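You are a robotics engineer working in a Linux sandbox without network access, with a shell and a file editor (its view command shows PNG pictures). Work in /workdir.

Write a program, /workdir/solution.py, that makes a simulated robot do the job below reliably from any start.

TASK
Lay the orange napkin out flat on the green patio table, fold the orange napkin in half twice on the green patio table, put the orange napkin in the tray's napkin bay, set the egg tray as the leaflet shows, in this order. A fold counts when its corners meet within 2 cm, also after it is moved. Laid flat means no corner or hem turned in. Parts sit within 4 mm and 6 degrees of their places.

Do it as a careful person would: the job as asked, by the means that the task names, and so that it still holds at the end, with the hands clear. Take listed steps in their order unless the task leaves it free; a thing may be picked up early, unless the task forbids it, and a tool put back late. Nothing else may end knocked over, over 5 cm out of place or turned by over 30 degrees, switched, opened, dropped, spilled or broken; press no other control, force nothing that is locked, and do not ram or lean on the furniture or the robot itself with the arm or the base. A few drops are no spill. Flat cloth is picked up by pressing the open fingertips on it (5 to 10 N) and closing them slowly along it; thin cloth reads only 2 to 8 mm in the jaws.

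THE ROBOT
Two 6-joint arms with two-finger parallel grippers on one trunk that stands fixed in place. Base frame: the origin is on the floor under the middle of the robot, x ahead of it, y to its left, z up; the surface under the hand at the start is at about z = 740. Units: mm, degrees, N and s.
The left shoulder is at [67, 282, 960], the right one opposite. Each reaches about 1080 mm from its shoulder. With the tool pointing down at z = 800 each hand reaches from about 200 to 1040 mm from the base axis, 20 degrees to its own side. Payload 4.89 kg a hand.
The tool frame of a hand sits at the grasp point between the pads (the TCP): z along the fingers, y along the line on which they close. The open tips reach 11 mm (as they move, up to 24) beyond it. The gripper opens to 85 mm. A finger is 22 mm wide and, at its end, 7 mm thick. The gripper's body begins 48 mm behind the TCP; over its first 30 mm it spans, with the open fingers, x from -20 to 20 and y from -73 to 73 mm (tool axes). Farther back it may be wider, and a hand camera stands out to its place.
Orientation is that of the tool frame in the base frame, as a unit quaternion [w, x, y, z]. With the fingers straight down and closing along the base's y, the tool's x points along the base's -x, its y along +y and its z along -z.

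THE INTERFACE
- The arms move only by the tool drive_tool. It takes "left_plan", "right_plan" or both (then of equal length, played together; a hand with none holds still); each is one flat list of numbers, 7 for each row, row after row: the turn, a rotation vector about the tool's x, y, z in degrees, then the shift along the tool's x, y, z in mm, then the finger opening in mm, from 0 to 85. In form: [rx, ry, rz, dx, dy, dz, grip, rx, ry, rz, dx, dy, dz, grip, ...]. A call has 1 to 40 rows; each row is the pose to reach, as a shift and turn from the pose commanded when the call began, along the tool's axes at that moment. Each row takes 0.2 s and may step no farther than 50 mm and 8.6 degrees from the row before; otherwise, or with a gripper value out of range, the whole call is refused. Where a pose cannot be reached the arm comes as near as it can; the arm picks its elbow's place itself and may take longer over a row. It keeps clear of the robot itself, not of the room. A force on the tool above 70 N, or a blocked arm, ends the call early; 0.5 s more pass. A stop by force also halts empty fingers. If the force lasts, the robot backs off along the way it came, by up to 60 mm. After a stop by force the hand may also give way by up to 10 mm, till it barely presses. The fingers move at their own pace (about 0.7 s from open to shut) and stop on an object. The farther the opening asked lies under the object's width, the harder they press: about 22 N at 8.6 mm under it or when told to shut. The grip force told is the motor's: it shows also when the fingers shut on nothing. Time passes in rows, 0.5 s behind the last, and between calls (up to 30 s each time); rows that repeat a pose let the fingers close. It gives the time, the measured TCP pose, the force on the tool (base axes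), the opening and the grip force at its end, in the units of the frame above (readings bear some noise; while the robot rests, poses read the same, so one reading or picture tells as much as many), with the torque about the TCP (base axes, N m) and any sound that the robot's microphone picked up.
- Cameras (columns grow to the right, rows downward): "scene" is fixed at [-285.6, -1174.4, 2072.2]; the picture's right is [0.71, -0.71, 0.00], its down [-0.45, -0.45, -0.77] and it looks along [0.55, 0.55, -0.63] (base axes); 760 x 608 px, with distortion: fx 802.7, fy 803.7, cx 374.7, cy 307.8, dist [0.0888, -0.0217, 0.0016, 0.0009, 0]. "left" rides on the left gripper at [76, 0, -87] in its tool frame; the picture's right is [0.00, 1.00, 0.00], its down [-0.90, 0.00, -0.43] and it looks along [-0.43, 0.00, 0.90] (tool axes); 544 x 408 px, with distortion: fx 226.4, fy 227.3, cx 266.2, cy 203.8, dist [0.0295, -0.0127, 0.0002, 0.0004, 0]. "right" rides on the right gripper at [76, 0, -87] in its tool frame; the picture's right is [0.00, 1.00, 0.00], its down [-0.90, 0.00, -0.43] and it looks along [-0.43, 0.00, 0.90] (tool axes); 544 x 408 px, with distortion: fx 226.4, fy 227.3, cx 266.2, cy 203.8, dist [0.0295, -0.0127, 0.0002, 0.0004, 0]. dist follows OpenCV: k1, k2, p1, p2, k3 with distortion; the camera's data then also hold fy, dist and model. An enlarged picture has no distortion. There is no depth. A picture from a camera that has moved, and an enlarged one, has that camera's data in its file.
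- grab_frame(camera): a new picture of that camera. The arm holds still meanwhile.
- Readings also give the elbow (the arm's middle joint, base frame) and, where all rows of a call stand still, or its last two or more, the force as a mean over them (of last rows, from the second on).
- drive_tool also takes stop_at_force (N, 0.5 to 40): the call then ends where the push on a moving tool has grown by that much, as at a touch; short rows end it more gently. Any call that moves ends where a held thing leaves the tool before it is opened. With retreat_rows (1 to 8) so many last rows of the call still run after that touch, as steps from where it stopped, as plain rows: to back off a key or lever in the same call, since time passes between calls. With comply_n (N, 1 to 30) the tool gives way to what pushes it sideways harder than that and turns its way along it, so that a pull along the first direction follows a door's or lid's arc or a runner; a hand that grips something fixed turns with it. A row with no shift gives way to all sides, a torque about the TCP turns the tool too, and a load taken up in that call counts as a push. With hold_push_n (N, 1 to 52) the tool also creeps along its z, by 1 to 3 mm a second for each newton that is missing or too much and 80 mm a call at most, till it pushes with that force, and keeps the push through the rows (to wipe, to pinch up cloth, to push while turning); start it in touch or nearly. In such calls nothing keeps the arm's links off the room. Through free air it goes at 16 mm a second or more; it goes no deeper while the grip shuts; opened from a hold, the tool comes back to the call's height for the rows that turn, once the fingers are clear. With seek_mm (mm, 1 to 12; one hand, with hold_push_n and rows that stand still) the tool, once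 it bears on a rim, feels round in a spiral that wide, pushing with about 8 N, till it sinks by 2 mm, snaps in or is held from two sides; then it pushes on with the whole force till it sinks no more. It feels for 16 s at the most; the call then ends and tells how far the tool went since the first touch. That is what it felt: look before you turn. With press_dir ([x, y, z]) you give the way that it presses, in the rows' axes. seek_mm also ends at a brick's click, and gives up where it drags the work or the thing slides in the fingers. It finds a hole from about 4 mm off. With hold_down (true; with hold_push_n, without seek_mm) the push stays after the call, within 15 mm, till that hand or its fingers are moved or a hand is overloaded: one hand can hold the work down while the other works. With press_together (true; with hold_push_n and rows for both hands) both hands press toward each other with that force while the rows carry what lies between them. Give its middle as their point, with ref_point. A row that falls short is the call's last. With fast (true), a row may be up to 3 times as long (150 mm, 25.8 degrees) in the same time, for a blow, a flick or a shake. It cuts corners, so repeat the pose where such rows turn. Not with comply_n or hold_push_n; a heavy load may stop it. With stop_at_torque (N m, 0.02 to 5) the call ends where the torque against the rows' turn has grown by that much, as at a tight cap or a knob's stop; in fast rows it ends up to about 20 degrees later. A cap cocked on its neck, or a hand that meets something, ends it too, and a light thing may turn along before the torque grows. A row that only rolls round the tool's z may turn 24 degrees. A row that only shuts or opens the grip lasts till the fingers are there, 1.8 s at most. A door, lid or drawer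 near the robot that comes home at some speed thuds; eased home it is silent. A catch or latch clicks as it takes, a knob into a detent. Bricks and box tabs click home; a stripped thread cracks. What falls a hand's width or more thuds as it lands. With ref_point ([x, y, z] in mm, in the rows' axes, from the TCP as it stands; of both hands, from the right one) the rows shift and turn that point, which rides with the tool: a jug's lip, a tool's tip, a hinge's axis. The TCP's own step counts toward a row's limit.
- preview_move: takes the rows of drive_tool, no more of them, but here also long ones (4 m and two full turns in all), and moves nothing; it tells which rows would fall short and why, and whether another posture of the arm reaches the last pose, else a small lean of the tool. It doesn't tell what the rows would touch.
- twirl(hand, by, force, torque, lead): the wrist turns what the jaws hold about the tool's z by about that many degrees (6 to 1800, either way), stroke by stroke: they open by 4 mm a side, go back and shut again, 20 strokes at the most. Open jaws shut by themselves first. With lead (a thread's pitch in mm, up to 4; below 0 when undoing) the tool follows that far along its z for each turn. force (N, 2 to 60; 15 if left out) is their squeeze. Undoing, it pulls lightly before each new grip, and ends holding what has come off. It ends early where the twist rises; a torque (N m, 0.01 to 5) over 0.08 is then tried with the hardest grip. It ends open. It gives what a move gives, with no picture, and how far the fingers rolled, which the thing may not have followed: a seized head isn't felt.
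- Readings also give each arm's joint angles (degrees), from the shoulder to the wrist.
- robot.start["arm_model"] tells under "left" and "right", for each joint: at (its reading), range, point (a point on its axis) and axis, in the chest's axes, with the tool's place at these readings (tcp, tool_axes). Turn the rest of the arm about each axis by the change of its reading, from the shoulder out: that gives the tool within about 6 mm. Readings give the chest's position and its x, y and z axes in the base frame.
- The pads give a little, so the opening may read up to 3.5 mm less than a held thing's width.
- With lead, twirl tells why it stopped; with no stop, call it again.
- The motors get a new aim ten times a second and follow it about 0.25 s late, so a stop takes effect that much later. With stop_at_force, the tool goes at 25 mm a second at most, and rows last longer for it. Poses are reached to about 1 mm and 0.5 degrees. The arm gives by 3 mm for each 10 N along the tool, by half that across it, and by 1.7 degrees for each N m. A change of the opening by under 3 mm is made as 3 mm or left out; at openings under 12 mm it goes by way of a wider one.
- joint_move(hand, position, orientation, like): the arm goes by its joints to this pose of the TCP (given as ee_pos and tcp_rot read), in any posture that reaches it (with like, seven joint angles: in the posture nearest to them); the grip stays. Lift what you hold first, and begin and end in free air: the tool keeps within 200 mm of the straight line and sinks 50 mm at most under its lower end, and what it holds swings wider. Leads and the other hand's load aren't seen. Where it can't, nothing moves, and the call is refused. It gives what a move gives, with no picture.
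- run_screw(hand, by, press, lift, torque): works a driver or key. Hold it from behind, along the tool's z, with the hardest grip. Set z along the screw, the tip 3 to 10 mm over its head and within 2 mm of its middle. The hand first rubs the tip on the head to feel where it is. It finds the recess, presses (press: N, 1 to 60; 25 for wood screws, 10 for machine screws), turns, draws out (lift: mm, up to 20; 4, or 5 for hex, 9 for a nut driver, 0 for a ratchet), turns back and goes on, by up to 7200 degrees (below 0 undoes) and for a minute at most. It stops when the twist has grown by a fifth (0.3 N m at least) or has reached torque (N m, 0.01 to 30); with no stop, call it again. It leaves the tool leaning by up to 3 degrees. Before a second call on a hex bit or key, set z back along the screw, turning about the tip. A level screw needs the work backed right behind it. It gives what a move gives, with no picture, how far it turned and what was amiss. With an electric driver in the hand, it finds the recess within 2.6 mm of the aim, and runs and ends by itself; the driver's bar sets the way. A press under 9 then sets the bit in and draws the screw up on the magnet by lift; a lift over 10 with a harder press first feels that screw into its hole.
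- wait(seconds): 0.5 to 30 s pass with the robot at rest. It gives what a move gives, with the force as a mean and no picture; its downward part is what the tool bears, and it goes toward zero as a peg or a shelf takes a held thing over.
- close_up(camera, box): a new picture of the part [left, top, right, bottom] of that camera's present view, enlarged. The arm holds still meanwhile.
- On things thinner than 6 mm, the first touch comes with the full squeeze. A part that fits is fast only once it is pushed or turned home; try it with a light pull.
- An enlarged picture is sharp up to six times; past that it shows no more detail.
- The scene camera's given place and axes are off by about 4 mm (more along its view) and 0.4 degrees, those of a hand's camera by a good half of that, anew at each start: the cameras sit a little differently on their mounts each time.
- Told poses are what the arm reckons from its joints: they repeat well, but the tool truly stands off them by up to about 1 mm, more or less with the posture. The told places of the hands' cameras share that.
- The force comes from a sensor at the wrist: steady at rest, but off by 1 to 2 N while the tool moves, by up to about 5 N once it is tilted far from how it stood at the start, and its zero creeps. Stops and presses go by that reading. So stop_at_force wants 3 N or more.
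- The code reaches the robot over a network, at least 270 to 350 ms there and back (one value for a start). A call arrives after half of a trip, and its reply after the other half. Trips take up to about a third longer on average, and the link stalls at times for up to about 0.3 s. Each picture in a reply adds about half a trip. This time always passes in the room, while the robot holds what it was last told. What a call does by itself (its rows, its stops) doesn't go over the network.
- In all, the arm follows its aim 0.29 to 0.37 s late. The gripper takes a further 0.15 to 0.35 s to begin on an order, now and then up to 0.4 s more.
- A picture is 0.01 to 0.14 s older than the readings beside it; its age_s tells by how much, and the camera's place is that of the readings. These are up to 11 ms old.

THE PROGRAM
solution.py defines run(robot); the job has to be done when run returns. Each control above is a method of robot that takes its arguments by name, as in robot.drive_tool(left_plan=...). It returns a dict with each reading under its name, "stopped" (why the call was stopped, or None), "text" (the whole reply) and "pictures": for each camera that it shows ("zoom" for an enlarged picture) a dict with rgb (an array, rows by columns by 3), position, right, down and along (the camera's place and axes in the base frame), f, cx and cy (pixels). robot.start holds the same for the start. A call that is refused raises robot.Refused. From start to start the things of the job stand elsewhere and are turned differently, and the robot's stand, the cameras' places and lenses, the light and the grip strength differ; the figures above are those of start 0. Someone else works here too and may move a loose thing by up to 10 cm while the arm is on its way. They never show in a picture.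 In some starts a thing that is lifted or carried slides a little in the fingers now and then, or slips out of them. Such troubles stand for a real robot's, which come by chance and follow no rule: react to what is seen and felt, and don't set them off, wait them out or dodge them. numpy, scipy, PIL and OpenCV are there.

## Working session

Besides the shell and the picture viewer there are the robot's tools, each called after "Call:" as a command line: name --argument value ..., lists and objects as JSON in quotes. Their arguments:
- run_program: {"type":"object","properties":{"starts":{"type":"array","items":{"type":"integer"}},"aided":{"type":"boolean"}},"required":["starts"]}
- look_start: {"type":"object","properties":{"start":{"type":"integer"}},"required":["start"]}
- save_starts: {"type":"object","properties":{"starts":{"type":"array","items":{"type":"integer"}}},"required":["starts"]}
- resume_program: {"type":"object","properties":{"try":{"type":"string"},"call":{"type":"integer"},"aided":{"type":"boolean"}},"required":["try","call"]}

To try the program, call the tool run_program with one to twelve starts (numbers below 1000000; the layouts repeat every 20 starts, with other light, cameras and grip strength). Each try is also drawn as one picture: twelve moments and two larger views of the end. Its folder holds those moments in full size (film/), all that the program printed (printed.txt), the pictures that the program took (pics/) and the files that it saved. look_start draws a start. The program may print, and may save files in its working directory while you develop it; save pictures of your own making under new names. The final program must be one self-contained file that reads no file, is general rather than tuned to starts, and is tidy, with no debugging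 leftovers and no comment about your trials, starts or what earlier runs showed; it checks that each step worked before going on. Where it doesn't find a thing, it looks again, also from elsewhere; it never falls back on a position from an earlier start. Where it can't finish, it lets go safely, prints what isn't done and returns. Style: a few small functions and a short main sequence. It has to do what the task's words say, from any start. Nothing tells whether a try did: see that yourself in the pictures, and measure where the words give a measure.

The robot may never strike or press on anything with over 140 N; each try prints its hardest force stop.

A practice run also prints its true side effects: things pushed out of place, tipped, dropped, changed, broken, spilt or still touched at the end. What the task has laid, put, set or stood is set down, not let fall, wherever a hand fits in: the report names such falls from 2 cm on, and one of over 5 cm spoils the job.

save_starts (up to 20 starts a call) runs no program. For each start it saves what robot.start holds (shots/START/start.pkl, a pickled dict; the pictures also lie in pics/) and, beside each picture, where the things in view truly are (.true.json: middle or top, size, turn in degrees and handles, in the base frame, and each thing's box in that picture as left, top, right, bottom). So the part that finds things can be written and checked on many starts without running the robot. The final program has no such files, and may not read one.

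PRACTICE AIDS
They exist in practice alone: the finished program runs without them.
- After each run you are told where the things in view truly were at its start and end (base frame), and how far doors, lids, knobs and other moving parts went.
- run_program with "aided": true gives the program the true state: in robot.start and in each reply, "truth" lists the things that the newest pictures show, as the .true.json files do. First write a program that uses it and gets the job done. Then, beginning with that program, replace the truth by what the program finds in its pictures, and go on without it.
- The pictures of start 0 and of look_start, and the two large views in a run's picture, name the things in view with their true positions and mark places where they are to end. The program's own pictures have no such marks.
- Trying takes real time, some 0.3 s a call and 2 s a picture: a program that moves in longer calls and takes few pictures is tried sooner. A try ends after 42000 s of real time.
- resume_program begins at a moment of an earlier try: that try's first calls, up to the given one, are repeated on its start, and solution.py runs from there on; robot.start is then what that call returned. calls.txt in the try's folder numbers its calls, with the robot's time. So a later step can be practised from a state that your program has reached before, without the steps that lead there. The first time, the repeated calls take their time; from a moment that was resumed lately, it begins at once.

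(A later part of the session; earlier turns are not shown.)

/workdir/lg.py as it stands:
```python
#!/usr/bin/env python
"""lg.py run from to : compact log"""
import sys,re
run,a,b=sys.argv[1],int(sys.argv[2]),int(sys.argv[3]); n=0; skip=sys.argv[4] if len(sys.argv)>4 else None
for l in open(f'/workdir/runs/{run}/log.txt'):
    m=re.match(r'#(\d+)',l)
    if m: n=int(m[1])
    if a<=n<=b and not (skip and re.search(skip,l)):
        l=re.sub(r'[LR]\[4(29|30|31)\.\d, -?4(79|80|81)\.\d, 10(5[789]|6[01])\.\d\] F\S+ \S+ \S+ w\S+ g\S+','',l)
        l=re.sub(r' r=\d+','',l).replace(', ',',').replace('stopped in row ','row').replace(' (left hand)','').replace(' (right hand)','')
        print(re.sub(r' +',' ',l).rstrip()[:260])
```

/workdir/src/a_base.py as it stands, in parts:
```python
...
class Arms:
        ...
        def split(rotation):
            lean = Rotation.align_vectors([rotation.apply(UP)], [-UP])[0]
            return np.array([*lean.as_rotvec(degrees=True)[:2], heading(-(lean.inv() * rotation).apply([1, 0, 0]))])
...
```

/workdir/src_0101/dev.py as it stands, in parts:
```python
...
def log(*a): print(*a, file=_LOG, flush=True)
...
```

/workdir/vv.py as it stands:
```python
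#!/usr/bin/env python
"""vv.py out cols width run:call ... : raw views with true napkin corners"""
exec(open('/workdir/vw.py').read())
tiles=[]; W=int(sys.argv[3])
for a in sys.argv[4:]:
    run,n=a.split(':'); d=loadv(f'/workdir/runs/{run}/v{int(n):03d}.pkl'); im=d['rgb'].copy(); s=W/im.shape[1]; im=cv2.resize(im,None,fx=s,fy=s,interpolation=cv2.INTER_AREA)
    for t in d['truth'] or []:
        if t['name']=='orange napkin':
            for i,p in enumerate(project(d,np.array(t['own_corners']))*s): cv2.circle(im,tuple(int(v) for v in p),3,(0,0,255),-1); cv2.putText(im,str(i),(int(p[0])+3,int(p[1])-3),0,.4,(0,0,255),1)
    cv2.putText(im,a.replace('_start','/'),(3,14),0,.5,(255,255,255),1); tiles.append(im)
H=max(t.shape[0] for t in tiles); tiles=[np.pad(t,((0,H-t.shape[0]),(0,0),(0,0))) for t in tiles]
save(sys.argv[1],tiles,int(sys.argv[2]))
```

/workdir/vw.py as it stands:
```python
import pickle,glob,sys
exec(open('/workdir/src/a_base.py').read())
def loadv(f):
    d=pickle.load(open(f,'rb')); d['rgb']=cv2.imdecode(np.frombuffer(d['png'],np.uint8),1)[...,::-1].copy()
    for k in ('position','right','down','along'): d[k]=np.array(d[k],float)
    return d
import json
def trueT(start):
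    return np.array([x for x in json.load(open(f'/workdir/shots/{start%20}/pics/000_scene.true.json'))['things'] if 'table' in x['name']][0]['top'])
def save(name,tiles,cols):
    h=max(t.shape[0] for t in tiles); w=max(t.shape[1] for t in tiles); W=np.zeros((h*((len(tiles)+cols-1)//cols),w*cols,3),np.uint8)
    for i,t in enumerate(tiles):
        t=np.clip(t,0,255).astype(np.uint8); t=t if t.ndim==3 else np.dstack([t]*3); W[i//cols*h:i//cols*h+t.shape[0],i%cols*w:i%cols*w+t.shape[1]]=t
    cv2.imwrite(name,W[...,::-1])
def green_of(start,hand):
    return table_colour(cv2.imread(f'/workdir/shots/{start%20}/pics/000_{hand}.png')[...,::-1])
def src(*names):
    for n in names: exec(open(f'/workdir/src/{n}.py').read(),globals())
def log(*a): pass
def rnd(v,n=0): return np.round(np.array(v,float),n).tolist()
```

```bash
cd /workdir; ./dec2.py -a 030_start2 030_start10 030_start16; ./lg.py 030_start12 99 117 | cut -c1-190
```

```text
== 030_start2
   54 find_tray 0.24  | [187,169] a0.237 g49 b[18,46,3,11] t-26
   63 pinch+lay_tail 0.32  | tail [450,151] 97 [57,37] 323
   67  0.37  | [127,296] a0.299 g41 b[18,17,39,11] t-5
   75 pinch 0.36  | [128,286] a0.287 g38 b[17,21,37,15] t-8
   84 pinch+lay_tail 0.39  | tail [488,173] 158 [124,22] 305
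   88  0.42  | [177,265] a0.355 g56 b[31,36,21,4] t9
   97 pinch+lay_tail 0.42  | tail [332,145] 119 [47,13] 348
   105 pinch 0.5  | [246,261] a0.435 g78 b[19,42,6,3] t10
   114 pinch+lay_tail 0.4  | tail [378,79] 88 [80,152] 403
   124 pinch+lay_across+slide_off 0.09  | 
   126  0.09  | 
   UNFINISHED the napkin is not to be seen
== 030_start10
   72 find_tray 0.27  | [187,175] a0.254 g57 b[13,50,7,7] t-19
   81 pinch+lay_tail 0.4  | tail [601,107] 77 [97,150] 370
   91 pinch+lay_across+slide_off 0.56  | neighbour [550,90] 95 [282,257] 297
   103 pinch+lay_across+slide_off 0.98 z13,1,2,10 | [322,317] a0.985 g18 b[3,1,2,18] t-1
   111 stroke 0.97 z10,1,2,11 | [322,317] a0.996 g14 b[3,1,1,14] t-1
   116 stroke 0.97 z10,1,2,13 | [322,317] a0.997 g9 b[4,1,1,9] t-1
   135 pinch+swing+slip_off 0.5 R(7,-1,1) L(1,-13,-1) | [158,325] a0.498 g10 b[4,2,4,3] t0
   143 stroke 0.51 R(-32,30,-1) L(25,-1,-2) | [176,335] a0.511 g30 b[30,16,4,6] t0
   145  0.51 R(-32,30,-1) L(25,-1,-2) | [176,335] a0.512 g30 b[30,17,4,6] t0
   154 pinch+lay_tail 0.24  | tail [629,226] 133 [19,52] 251
   159 lay_tail 0.31  | 
   163  0.31 L2(-3,29,0) L3(92,-176,2) L4(52,-187,0) max 226/226 | [132,319] a0.312 g45 b[19,40,6,16] t20
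   171 pinch 0.32 L2(-3,29,0) L3(94,-174,1) L4(55,-189,0) max 226/226 | [141,312] a0.316 g42 b[19,30,12,9] t20
   180 pinch+lay_tail 0.32  | tail [656,183] 51 [171,73] 301
   184  0.35 L2(1,64,-8) L3(-36,226,19) L4(-54,230,7) max 236/236 | [162,246] a0.266 g75 b[42,3,68,6] t13
   193 pinch+lay_tail 0.42  | tail [628,120] 127 [188,22] 356
   198 lay_tail 0.47  | tail [523,126] 122 [73,90] 358
   202  0.5 R(3,-205,-22) L(-36,-162,0) | [189,320] a0.467 g61 b[33,31,32,44] t-9
   211 pinch+lay_tail 0.32  | tail [601,130] 147 [10,13] 346
   216 lay_tail 0.35  | tail [501,150] 93 [37,121] 341
   226 pinch+lay_across+slide_off 0.61  | neighbour [548,232] 89 [212,309] 215
   239 pinch+lay_across+STOP232(left)+let_go 0.27  | [277,134] a0.268 g62 b[25,53,22,28] t14
   248 pinch+lay_tail 0.33  | tail [587,147] 97 [18,105] 329
   252  0.37 L2(-60,180,21) L3(39,297,29) L4(73,91,-2) max 300/301 | [164,262] a0.294 g51 b[7,29,19,1] t13
   261 pinch+lay_tail 0.39  | tail [620,184] 121 [83,114] 293
   265  0.43 R(-43,-268,-47) L(13,-105,-27) | [209,233] a0.377 g57 b[37,31,57,6] t13
   274 pinch+lay_tail 0.48  | tail [642,135] 124 [103,12] 345
   279 lay_tail 0.35  | tail [572,142] 113 [98,17] 334
   283  0.37 L2(53,143,-6) L3(30,339,-5) L4(61,207,-17) max 340/340 | [156,287] a0.332 g60 b[43,28,35,43] t-20
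   292 pinch+lay_tail 0.51  | tail [525,93] 115 [53,45] 390
   302 pinch+lay_across+slide_off 0.64  | neighbour [516,129] 83 [285,292] 295
   314 pinch+lay_across+slide_off 0.96 z9,7,0,6 | [321,317] a0.982 g16 b[11,3,7,2] t3
   UNFINISHED dev time limit
== 030_start16
   45 find_tray 0.31  | [210,192] a0.302 g69 b[20,65,16,7] t-15
   53 pinch 0.3  | [211,188] a0.291 g64 b[20,62,13,8] t-14
   62 pinch+lay_tail 0.36  | tail [461,94] 91 [64,80] 331
   66  0.42  | [152,294] a0.345 g63 b[27,24,54,15] t-2
   75 pinch+lay_tail 0.45  | tail [503,74] 123 [149,16] 350
   80 lay_tail 0.45  | tail [520,39] 121 [149,12] 386
   84  0.48  | [166,337] a0.398 g68 b[57,41,31,10] t5
   93 pinch+lay_tail 0.44  | tail [495,61] 132 [152,37] 362
   98 lay_tail 0.51  | tail [463,35] 108 [111,36] 390
   108 pinch+lay_across+slide_off 0.52  | neighbour [427,77] 78 [289,289] 298
   120 pinch+lay_across+slide_off 0.96 z0,6,13,13 | [315,314] a0.958 g21 b[20,3,4,12] t-1
   128 stroke 0.97 z0,7,11,12 | [317,315] a0.967 g20 b[20,3,0,6] t-1
   133 stroke 0.98 z0,7,11,12 | [317,315] a0.973 g11 b[6,3,1,6] t-1
   147 pinch+lay_across+slide_off 0.97 z11,0,0,2 | [315,318] a0.968 g9 b[2,6,8,1] t1
   155 stroke 0.99 z13,0,0,0 | [318,317] a0.984 g9 b[2,6,6,2] t1
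   174 pinch+swing+slip_off 0.51 R(17,7,17) L(8,0,2) | [160,324] a0.501 g10 b[1,6,3,3] t-1
   182 stroke 0.51 R(11,1,13) L(1,-3,2) | [160,323] a0.501 g9 b[3,5,3,3] t-5
   199 second_fold+pinch+second_fold+pinch 0.49 R(6,8,13) L(-8,-2,12) | [161,313] a0.476 g17 b[2,8,2,4] t-2
   215 d_fold+pinch+STOP204(85 N)+pinch+second_fold+pinch 0.46 R(6,8,13) L(-15,3,3) | [160,302] a0.459 g21 b[2,12,2,14] t0
   235 +pinch+STOP220(78 N)+pinch+second_fold+pinch+swing 0.47 R(7,9,13) L(-17,-4,7) | [161,313] a0.465 g24 b[1,13,3,12] t2
   260 nch+STOP241(79 N)+second_fold+pinch+swing+slip_off 0.25 L2(5,7,11) L3(5,18,13) L4(15,30,13) max 34/36 | [166,159] a0.239 g13 b[1,2,10,6] t5
   268 stroke 0.27 L2(4,11,10) L3(-6,0,4) L4(-7,-20,11) max 33/33 | [177,167] a0.264 g29 b[10,2,25,11] t1
   270  0.27 L2(4,11,10) L3(-6,0,4) L4(-7,-20,11) max 33/33 | [177,168] a0.265 g31 b[11,3,28,11] t2
   279 pinch+lay_tail 0.39  | tail [387,73] 97 [8,207] 369
   289 pinch+lay_across+slide_off 0.61  | neighbour [448,114] 91 [245,278] 261
   301 pinch+lay_across+slide_off 0.83  | [304,291] a0.834 g17 b[10,2,2,5] t2
   315 pinch+lay_across+slide_off 0.89 z9,14,14,16 | [316,295] a0.894 g13 b[3,8,12,4] t-1
   323 stroke 0.91 z9,14,11,16 | [316,294] a0.898 g10 b[3,8,7,2] t-1
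   UNFINISHED dev time limit
#99 pinch t=263.7 L[800.5,219.5,798.8] F[0.1,-0.1,0.7] w36.4 g0.2 R[793.0,-58.8,801.5] F[0.5,-0.4,0.4] w36.4 g0.0 [[801,-77,741],[490,-59,741],[502,255,742],[812,237,752]] M[0.0,0.02,0.03] M
#100 pinch t=266.1 L[802.8,219.5,771.3] F[-0.2,-0.1,0.2] w36.4 g0.1 R[792.2,-60.5,771.5] F[0.4,-0.6,0.3] w36.4 g0.0 [[801,-77,741],[490,-59,741],[502,255,742],[812,237,752]] M[0.0,-0.02,0.02
#101 pinch t=267.8 L[802.7,219.1,763.6] F[0.3,-0.1,1.8] w36.4 g0.1 STOP row4: touch [[801,-77,741],[490,-59,741],[502,255,742],[812,237,753]] M[0.02,0.09,0.03]
#102 pinch t=269.5 R[792.5,-60.4,763.7] F[0.3,-0.6,1.3] w36.4 g0.1 STOP row4: touch [[801,-77,741],[490,-59,741],[502,255,742],[812,237,753]] M[0.08,0.11,0.02]
#103 pinch t=272.3 L[785.9,220.1,764.7] F[1.9,-0.8,8.1] w1.6 g44.2 R[775.1,-59.7,764.7] F[2.6,0.9,6.0] w2.0 g11.0 [[776,-73,740],[496,-61,741],[507,254,742],[787,233,754]] M[-0.08,0.02,0.03]
#104 pinch t=273.9 L[785.7,220.0,764.7] F[1.7,-0.7,6.2] w1.6 g43.8 R[775.1,-59.7,764.7] F[2.3,1.0,6.0] w2.0 g10.8 [[776,-73,740],[496,-61,741],[507,254,742],[787,233,754]] M[-0.07,0.02,0.03]
#105 swing t=276.1 L[745.9,223.9,829.9] F[-0.2,-1.1,0.1] w1.6 g44.2 R[735.0,-57.4,829.5] F[1.2,0.8,-0.2] w2.0 g11.0 [[735,-71,805],[496,-61,741],[506,254,742],[747,236,820]]
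#106 see_corner close_up [[735,-71,805],[496,-61,741],[506,254,742],[747,236,820]] 0.8 820.0
 corner left (1,1) 0 None
#107 see_corner close_up [[735,-71,805],[496,-61,741],[506,254,742],[747,236,820]] 0.8 820.0
 corner right (1,-1) 0 None
#108 swing t=280.9 L[545.8,236.4,829.8] F[-0.2,-3.2,-0.6] w1.6 g43.5 R[532.8,-49.6,830.8] F[-0.3,2.8,0.0] w2.0 g10.1 [[546,-64,810],[500,-60,741],[502,254,742],[552,248,821]]
#109 see_corner close_up [[546,-64,810],[500,-60,741],[502,254,742],[552,248,821]] 0.47 823.0
 corner left (-1,1) 1324 ([502,254],[3,-1])
#110 see_corner close_up [[546,-64,810],[500,-60,741],[502,254,742],[552,248,821]] 0.47 823.0
 corner right (-1,-1) 856 ([497,-59],[12,3])
#111 swing t=283.8 L[509.8,238.8,770.0] F[0.9,-1.1,-0.8] w1.6 g44.0 R[506.0,-44.3,770.3] F[-1.6,0.7,0.0] w2.0 g10.3 [[520,-59,751],[499,-60,741],[498,254,742],[517,251,762]]
#112 slip_off t=286.0 L[512.8,238.9,771.9] F[0.5,0.1,-0.8] w21.6 g0.0 R[509.0,-45.0,772.0] F[-1.2,-1.1,-0.4] w22.0 g0.2 [[533,-53,755],[498,-58,741],[498,255,743],[526,243,772]]
#113 slip_off t=288.6 L[495.6,240.2,882.1] F[0.1,0.3,-1.3] w21.6 g0.0 R[491.9,-43.3,881.3] F[-1.2,-0.9,-0.6] w22.0 g0.1 [[546,-52,744],[499,-58,741],[498,255,743],[555,254,750]]
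#114 release t=290.6 L[495.4,240.0,889.6] F[0.3,-0.5,-0.5] w39.6 g0.1 R[492.1,-43.3,890.5] F[-1.2,-1.2,-0.4] w40.0 g0.1
#115 release t=294.4 R[428.9,-478.5,1062.7] F[0.7,-0.4,-0.4] w85.2 g0.1
#116 bring t=297.9 L[717.6,75.9,1163.3] F[-0.1,0.1,0.5] w84.8 g0.1
#117 see_napkin close_up [[546,-52,744],[499,-58,741],[498,255,743],[555,254,750]] 0.48 755.0
 sheet [146,325] area 0.461 gap 8 blunt [4,8,3,2] turn 0 [[497,-61],[497,262],[640,-63],[640,261]]
```

```bash
cd /workdir; cat sheets.py; ./sheets.py v/a.png 4 030_start9:116 030_start9:143 030_start13:93 030_start13:128 030_start12:98 030_start12:117 030_start12:204 030_start12:235
```

```text
#!/usr/bin/env python
"""sheets.py out cols  run:call ... : top-down maps of napkin views with true corners"""
exec(open('/workdir/vw.py').read()); src('b_site','c_cloth')
tiles=[]
for a in sys.argv[3:]:
    run,n=a.split(':'); d=loadv(f'/workdir/runs/{run}/v{int(n):03d}.pkl')
    nap=[t for t in d['truth'] if t['name']=='orange napkin'][0]; c=np.array(nap['own_corners']); m=np.array(nap['centre'][:2]) if 'centre' in nap else c[:,:2].mean(0)
    half=int(__import__('os').environ.get('H',0)) or (130 if nap['lies_open']<0.4 else 190); cell=half/190
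    xy=np.stack(np.meshgrid(m[0]+half-cell*np.arange(380),m[1]+half-cell*np.arange(380),indexing='ij'),-1)
    px=project(d,np.dstack([xy,np.full((380,380),745.)])).astype(np.float32)
    im=cv2.remap(d['rgb'],px,None,cv2.INTER_CUBIC)
    for i,p in enumerate(c):
        q=d['position']+(p-d['position'])*(745-d['position'][2])/(p[2]-d['position'][2])
        u=(int((m[1]+half-q[1])/cell),int((m[0]+half-q[0])/cell)); cv2.circle(im,u,3,(0,0,255),-1); cv2.putText(im,str(i),(u[0]+3,u[1]-3),0,.4,(0,0,255),1)
    cv2.putText(im,a.replace('_start','/'),(3,14),0,.5,(255,255,255),1); tiles.append(im)
save(sys.argv[1],tiles,int(sys.argv[2]))
```

View /workdir/v/a.png

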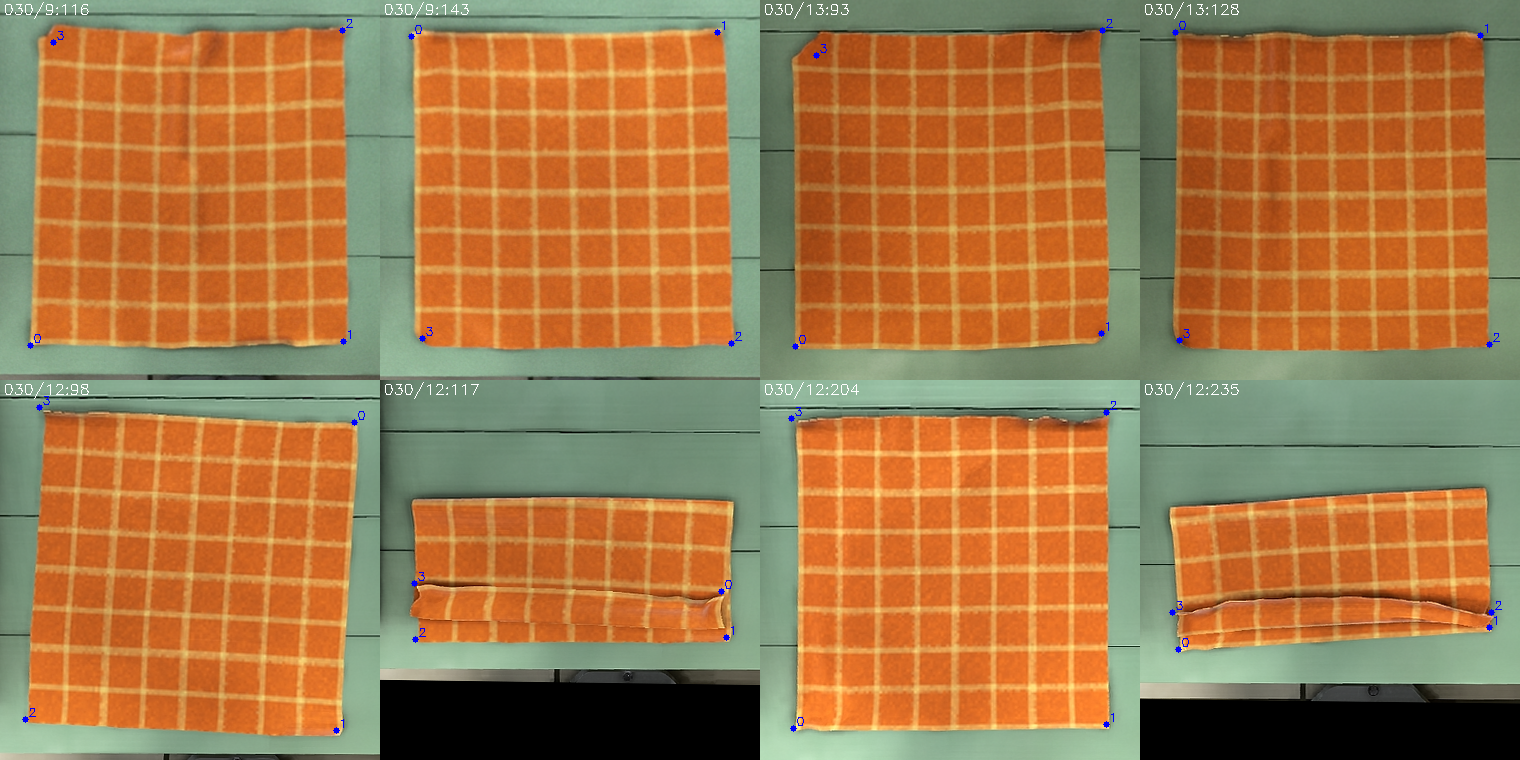

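```bash
cd /workdir; ./lg.py 030_start2 112 127 | cut -c1-200; ./lg.py 030_start16 183 209 | cut -c1-190 | sed 's/\[\[.*\]\]//'; grep -h "level" runs/030_start*/log.txt | awk '{printf "%s/%s ", $2,$3}'; ./vv.py v/a.png 4 380 030_start2:105 030_start2:114 030_start2:124 030_start2:126 030_start16:182 030_start16:199 030_start16:215 030_start16:235
```

```text
#112 lay_tail t=304.1 L[444.8,476.2,880.5] F[-0.2,-1.0,-0.9] w1.6 g34.8 [[448,464,864],[388,287,741],[380,75,741],[527,239,741]]
#113 see_napkin t=307.7 R[553.8,40.7,1161.9] F[-0.2,0.5,-1.2] w82.9 g0.0 [[448,464,864],[388,287,741],[380,75,741],[527,239,741]]
#114 see_napkin close_up [[448,464,864],[388,287,741],[380,75,741],[527,239,741]] 0.4 866.0
 tail [378,79] 88 [80,152] 403
#115 pinch t=311.2 R[428.1,136.6,799.5] F[-0.4,-0.4,-0.1] w35.9 g0.0 [[449,464,864],[388,287,741],[380,75,741],[527,239,741]] M[0.06,-0.07,0.01]
#116 pinch t=314.4 R[428.0,135.6,764.1] F[0.3,-0.5,1.2] w35.9 g0.0 STOP row11: touch [[449,464,864],[388,287,741],[380,76,741],[527,240,741]] M[0.05,0.01,0.02]
#117 pinch t=317.1 R[416.7,150.1,765.3] F[1.0,-1.7,6.5] w1.9 g34.7 [[448,464,864],[388,289,741],[402,93,745],[527,239,741]] M[0.08,-0.05,0.0]
#118 pinch t=318.7 R[416.7,150.1,765.3] F[1.2,-1.4,6.5] w1.9 g34.7 [[448,464,864],[388,289,741],[402,93,745],[527,239,741]] M[0.04,-0.02,0.0]
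#119 lay_across t=322.1 L[431.5,292.9,1089.7] F[0.4,-0.8,-1.2] w1.6 g35.3 R[430.0,-31.4,1087.7] F[-0.7,1.2,-0.8] w1.9 g34.7 [[435,283,1072],[440,56,882],[444,-70,1057],[510,37,973]]
#120 lay_across t=324.3 L[431.7,313.3,1089.9] F[0.3,-1.5,-0.6] w1.6 g34.8 R[431.6,-51.4,1089.9] F[-0.6,1.5,-1.5] w1.9 g34.5 [[435,303,1072],[445,63,892],[428,-98,1060],[488,36,972]]
#121 lay_across t=327.9 L[291.7,309.7,932.6] F[0.0,-0.9,-0.3] w1.6 g34.8 R[303.1,-46.3,911.1] F[-0.1,1.2,-0.5] w1.9 g34.9 [[295,300,915],[312,75,717],[302,-92,882],[361,43,795]] left hand out of reach
#122 slide_off t=330.9 R[338.2,-21.5,1012.0] F[-0.7,0.6,-1.0] w30.0 g0.1 [[295,300,915],[308,337,614],[312,313,482],[328,185,640]]
#123 see_napkin t=333.4 R[555.3,39.6,1162.5] F[-0.4,0.1,-0.9] w85.3 g0.1 [[295,300,915],[279,345,616],[280,320,482],[331,211,632]]
#124 see_napkin close_up [[295,299,915],[288,368,620],[293,359,486],[325,213,630]] 0.09 917.0
#125 see_napkin t=335.4 R[543.9,28.2,1244.0] F[-0.2,0.4,-1.3] w85.3 g0.1 [[295,299,915],[282,358,618],[288,339,484],[329,212,631]]
#126 see_napkin close_up [[295,299,915],[281,358,619],[287,341,484],[329,212,631]] 0.09 917.0
UNFINISHED the napkin is not to be seen
#127 let_go t=342.0 L[591.8,132.6,789.9] F[-0.1,-1.3,-0.3] w1.6 g35.3 [[596,123,772],[444,189,741],[299,137,704],[507,77,741]]
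#183 second_fold t=506.6 
#184 pinch t=510.6 L[442.0,203.6,799.3] F[-0.4,0.5,0.0] w38.7 g0.1  M[-0.06,-0.05,0.0]
#185 pinch t=513.8 L[441.8,203.0,763.8] F[0.1,-0.3,0.5] w39.0 g0.1 STOP row11: touch  M[-0.01,-0.01,0.01]
#186 pinch t=516.0 L[441.6,202.5,763.5] F[-1.8,0.6,11.4] w39.7 g1.1  M[0.11,0.16,0.15]
 level 1.7 13 [-1.4,0.1,11.4]
#187 pinch t=518.1 L[441.7,202.9,763.4] F[-2.7,0.1,14.6] w40.0 g1.7  M[0.06,0.12,0.15]
 level 1.46 8 [-2.3,-0.4,14.6]
#188 pinch t=521.7 L[440.5,185.7,765.4] F[0.2,2.4,6.5] w2.9 g22.2  M[-0.14,0.01,-0.01]
#189 pinch t=523.3 L[440.0,185.8,764.9] F[-15.1,7.3,61.7] w2.9 g21.8  M[-0.2,0.41,-0.09]
#190 second_fold t=525.3 L[428.2,186.6,767.6] F[-2.0,0.7,-0.7] w2.9 g22.0 
#191 pinch t=530.6 R[558.2,197.7,800.8] F[0.1,-0.2,0.9] w39.0 g0.1  M[0.02,0.01,0.01]
#192 pinch t=533.8 R[558.1,197.5,763.5] F[-0.3,0.2,1.1] w39.0 g0.0 STOP row11: touch  M[-0.09,-0.03,0.01]
#193 pinch t=536.0 R[558.1,198.2,762.9] F[-0.2,1.0,14.0] w40.3 g2.6  M[0.19,0.02,0.0]
 level 1.7 11 [-0.3,1.2,13.1]
#194 pinch t=539.6 R[556.9,180.1,764.3] F[0.4,4.5,13.4] w0.0 g17.9  M[0.01,0.21,-0.04]
#195 pinch t=541.2 R[556.9,180.0,764.3] F[0.2,4.3,13.5] w0.0 g17.4  M[0.04,0.2,-0.04]
#196 release t=548.3 L[427.6,186.6,890.0] F[-1.7,1.3,-2.4] w39.7 g0.0 R[556.0,178.3,883.4] F[-0.1,-0.1,0.1] w40.0 g0.0
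#197 release t=552.5
#198 bring t=555.8 L[648.6,58.8,1159.0] F[0.6,-0.1,-0.9] w85.1 g0.1
#199 see_napkin close_up  0.49 759.0
 sheet [161,313] area 0.476 gap 17 blunt [2,8,2,4] turn -2 
#200 second_fold t=557.5 
#201 pinch t=561.5 L[431.4,197.7,801.5] F[0.5,0.3,-0.2] w39.7 g0.0  M[-0.04,0.05,0.02]
#202 pinch t=564.6 L[432.7,197.0,763.7] F[0.4,0.2,1.0] w39.7 g0.4 STOP row11: touch  M[-0.05,0.06,0.0]
#203 pinch t=566.8 L[432.8,197.1,763.4] F[-2.8,1.9,13.7] w40.3 g1.8  M[0.02,0.22,-0.02]
 level 1.7 2 [-3.3,1.6,13.9]
#204 pinch t=570.9 L[432.3,179.9,765.2] F[-1.1,0.4,0.7] w2.9 g7.6 STOP row13: the force on the tool passed its limit at 85 N (the readings are from [[416,182,766],[419,178,743],[395,-93,741]
#205 pinch t=572.4 L[432.5,179.8,765.5] F[-0.3,0.9,0.7] w2.9 g6.6  M[-0.11,-0.07,0.0] stops so far: 1,the hardest at 85 N
#206 second_fold t=574.4 L[420.4,179.7,771.7] F[-1.8,1.4,-1.0] w2.9 g6.8  stops so far: 1,the hardest at 85 N
#207 pinch t=579.8 R[540.1,202.4,799.3] F[0.4,0.2,0.6] w39.7 g0.0  M[-0.03,0.05,0.0] stops so far: 1,the hardest at 85 N
#208 pinch t=583.0 R[540.8,201.7,763.7] F[0.0,-0.3,1.0] w39.7 g0.1 STOP row11: touch  M[0.01,0.01,0.02] stops so far: 1,the hardest a
#209 pinch t=585.1 R[540.9,202.3,763.0] F[-2.5,-0.6,13.5] w40.6 g2.3  M[-0.02,0.01,0.0] stops so far: 1,the hardest at 85 N
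 level 1.7 2 [-2.9,-0.8,12.9]
1.7/5 1.7/6 2.1/-5 1.7/-5 1.7/-1 1.7/5 1.7/8 2.1/-5 1.7/22 1.26/17 0.94/-18 1.49/-6 1.7/-9 2.02/-10 2.37/-9 2.7/-14 3.16/-4 2.1/9 1.7/13 1.46/8 1.7/11 1.7/2 1.7/2 1.7/8 1.7/3 1.7/0 1.7/8 1.7/5 1.7/25 1.18/25 0.65/18 0.31/22 -0.15/10 1.7/-1 1.7/-10 2.04/5 2.1/4 1.7/6 1.7/9 2.1/0 1.7/15 1.42/0 1.7/6 2.1/-4 1.7/11 1.7/10 1.7/-4 1.7/-3 1.7/8 1.7/12 2.1/-5 1.7/8 1.7/12 2.1/-1 1.7/2 1.7/3 1.7/11 1.7/2 
```

View /workdir/v/a.png

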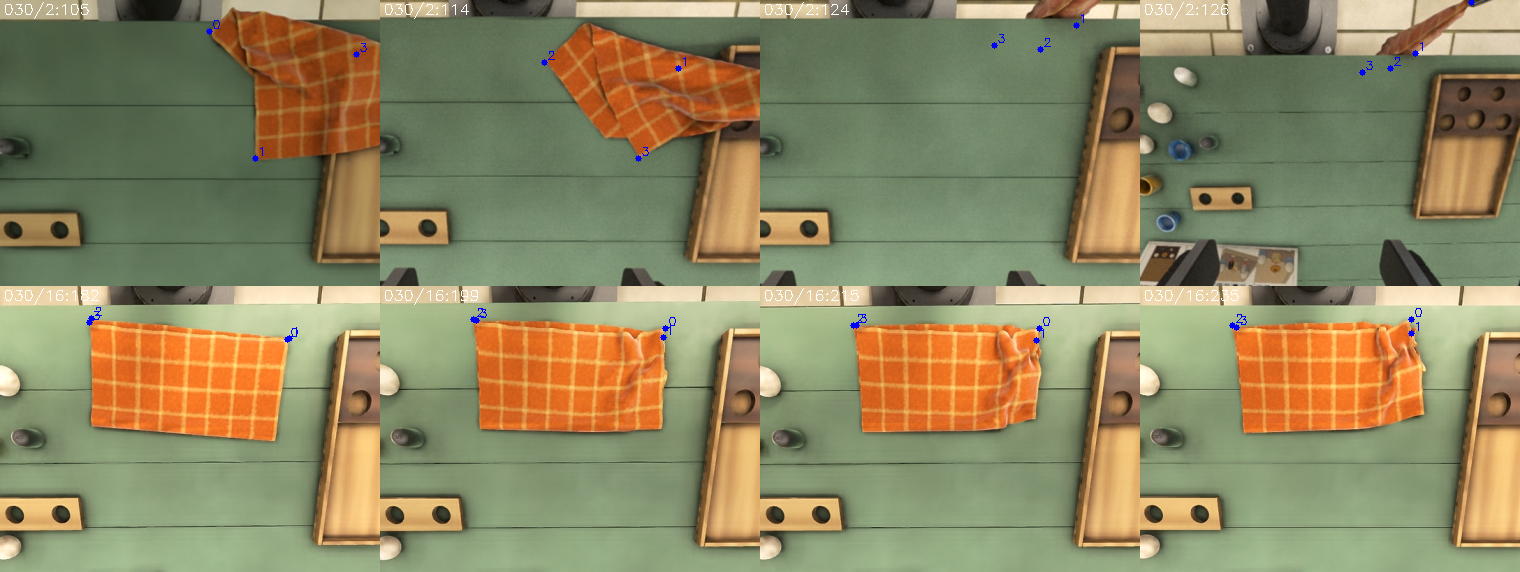

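```bash
cd /workdir; python - <<'E'
import re,glob
for run in sorted(glob.glob('runs/030_start*')):
    L=open(run+'/log.txt').read().split('\n'); on=False; out=[]
    print('==',run[5:],re.search(r'2: \((\d+)',L[0] if L[0].startswith('start') else [l for l in L if l.startswith('start')][0])[1])
    for i,l in enumerate(L):
        if 'second_fold t=' in l and not on: on=True; out=[l.split()[0]]
        if not on: continue
        m=re.match(r'#(\d+) pinch t=\S+ r=\S+ ([LR])\[(\S+), (\S+), (\S+)\] F\[(.*?)\] w(\S+) g(\S+)',l)
        if l.startswith('   level'): out.append('lv'+'/'.join(l.split()[1:3]))
        if m and 'STOP' in l and 'touch' in l: out.append(f'| {m[2]}({float(m[3]):.0f},{float(m[4]):.0f}) z{m[5]}')
        if m and float(m[7])<9: out.append(f'w{m[7]} g{float(m[8]):.0f} z{m[5]} F{float(m[6].split(", ")[2]):.0f}')
        if l.startswith('   corner') and ', 1)' in l and 'None' not in l: out.append('LEFTBEHIND')
        if 'left the tool' in l: out.append('SLIP')
        if 'see_napkin close_up' in l: on=False; print('  ',*out,'=>',re.search(r'\]\] (\S+)',l)[1])
E
```

```text
== 030_start0 29
   #179 | L(526,151) z764.1 lv1.7/5 w2.2 g22 z765.0 F12 w2.2 g22 z764.9 F13 | R(641,156) z763.7 lv1.7/6 w2.2 g8 z764.5 F14 w2.2 g9 z764.5 F14 => 0.26
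== 030_start10 29
== 030_start12 33
   #126 | L(508,246) z763.3 lv1.7/-5 w7.2 g33 z764.6 F14 w7.2 g32 z764.7 F11 | R(614,245) z762.9 lv1.7/-1 w0.0 g8 z764.1 F15 w0.0 g9 z764.1 F14 => 0.44
   #244 | L(506,229) z763.2 lv1.7/5 w5.2 g8 z764.7 F14 w4.8 g7 z764.5 F11 | R(609,246) z763.1 lv1.7/8 w2.0 g23 z764.2 F14 w2.0 g23 z764.2 F14 => 0.24
== 030_start13 29
   #156 | L(448,72) z764.0 lv1.7/22 lv1.26/17 lv0.94/-18 lv1.49/-6 w3.7 g0 z765.4 F2 SLIP w2.0 g35 z765.7 F1 | R(564,70) z764.2 lv1.7/-9 lv2.02/-10 lv2.37/-9 lv2.7/-14 lv3.16/-4 SLIP w2.0 g35 z765.2 F0 => 0.27
== 030_start16 33
   #183 | L(442,203) z763.8 lv1.7/13 lv1.46/8 w2.9 g22 z765.4 F6 w2.9 g22 z764.9 F62 | R(558,198) z763.5 lv1.7/11 w0.0 g18 z764.3 F13 w0.0 g17 z764.3 F14 => 0.49
   #200 | L(433,197) z763.7 lv1.7/2 w2.9 g8 z765.2 F1 w2.9 g7 z765.5 F1 | R(541,202) z763.7 lv1.7/2 w0.0 g4 z764.8 F14 w0.0 g3 z764.8 F14 => 0.46
   #216 | L(426,192) z763.7 lv1.7/8 w2.9 g8 z766.1 F2 w2.9 g9 z766.0 F2 | R(534,193) z763.5 lv1.7/3 w1.6 g7 z764.7 F13 w1.6 g6 z764.7 F13 LEFTBEHIND => 0.47
   #236 | L(418,192) z763.6 lv1.7/0 w2.9 g5 z765.6 F3 w2.9 g5 z765.9 F1 | R(524,208) z763.7 lv1.7/8 w2.6 g7 z764.7 F13 w2.6 g7 z764.7 F13 => 0.25
== 030_start18 29
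   #159 | L(395,222) z764.0 lv1.7/5 w2.3 g25 z765.2 F66 w2.3 g25 z765.4 F37 | R(512,229) z763.5 lv1.7/25 lv1.18/25 lv0.65/18 lv0.31/22 lv-0.15/10 w0.0 g20 z763.6 F14 w0.0 g20 z763.6 F14 => 0.48
   #179 | L(389,215) z764.2 lv1.7/-1 w3.2 g23 z765.4 F3 w3.2 g22 z765.4 F2 | R(494,229) z763.6 lv1.7/-10 lv2.04/5 w1.7 g25 z764.2 F14 w1.7 g25 z764.2 F12 => 0.25
== 030_start19 33
   #126 | L(453,130) z763.6 lv1.7/6 w2.9 g14 z765.1 F6 w2.9 g13 z764.9 F29 | R(570,122) z763.9 lv1.7/9 w3.2 g13 z765.2 F13 w3.2 g12 z765.2 F13 => 0.25
== 030_start2 33
== 030_start3 29
   #130 | L(500,201) z763.4 lv1.7/15 lv1.42/0 w3.2 g9 z764.3 F14 w3.2 g9 z764.3 F26 | R(617,196) z764.1 lv1.7/6 w2.1 g21 z765.0 F13 w2.1 g20 z765.0 F12 => 0.25
== 030_start5 33
   #237 | L(497,136) z763.5 lv1.7/11 w3.2 g22 z764.8 F15 w3.2 g21 z765.1 F7 | R(614,137) z763.4 lv1.7/10 w0.0 g27 z764.2 F12 w0.0 g26 z764.2 F11 => 0.48
   #253 | L(488,133) z763.6 lv1.7/-4 w4.0 g6 z765.0 F12 w4.0 g6 z765.0 F12 | R(598,142) z763.3 lv1.7/-3 w2.2 g19 z764.7 F14 w2.2 g19 z764.7 F13 LEFTBEHIND => 0.48
   #273 | L(479,129) z763.8 lv1.7/8 w8.6 g20 z765.1 F12 w8.6 g20 z765.1 F13 | R(592,143) z763.3 lv1.7/12 w8.3 g17 z764.9 F14 w8.3 g17 z764.9 F12 => 0.25
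== 030_start6 29
   #130 | L(572,85) z763.6 lv1.7/8 w4.4 g17 z764.6 F13 w4.4 g18 z764.6 F14 | R(688,84) z763.4 lv1.7/12 w8.5 g21 z764.5 F12 w8.5 g22 z764.5 F11 => 0.26
== 030_start9 33
   #171 | L(516,214) z763.8 lv1.7/2 w2.7 g21 z765.2 F14 w2.3 g35 z765.1 F22 | R(636,216) z763.4 lv1.7/3 w1.7 g35 z764.3 F15 w1.7 g34 z764.3 F15 => 0.25
   #304 | L(508,218) z763.7 lv1.7/11 w4.0 g4 z765.2 F14 w2.1 g35 z765.0 F26 | R(626,227) z763.6 lv1.7/2 w2.3 g34 z764.8 F14 w2.3 g35 z764.8 F13 => 0.26
```

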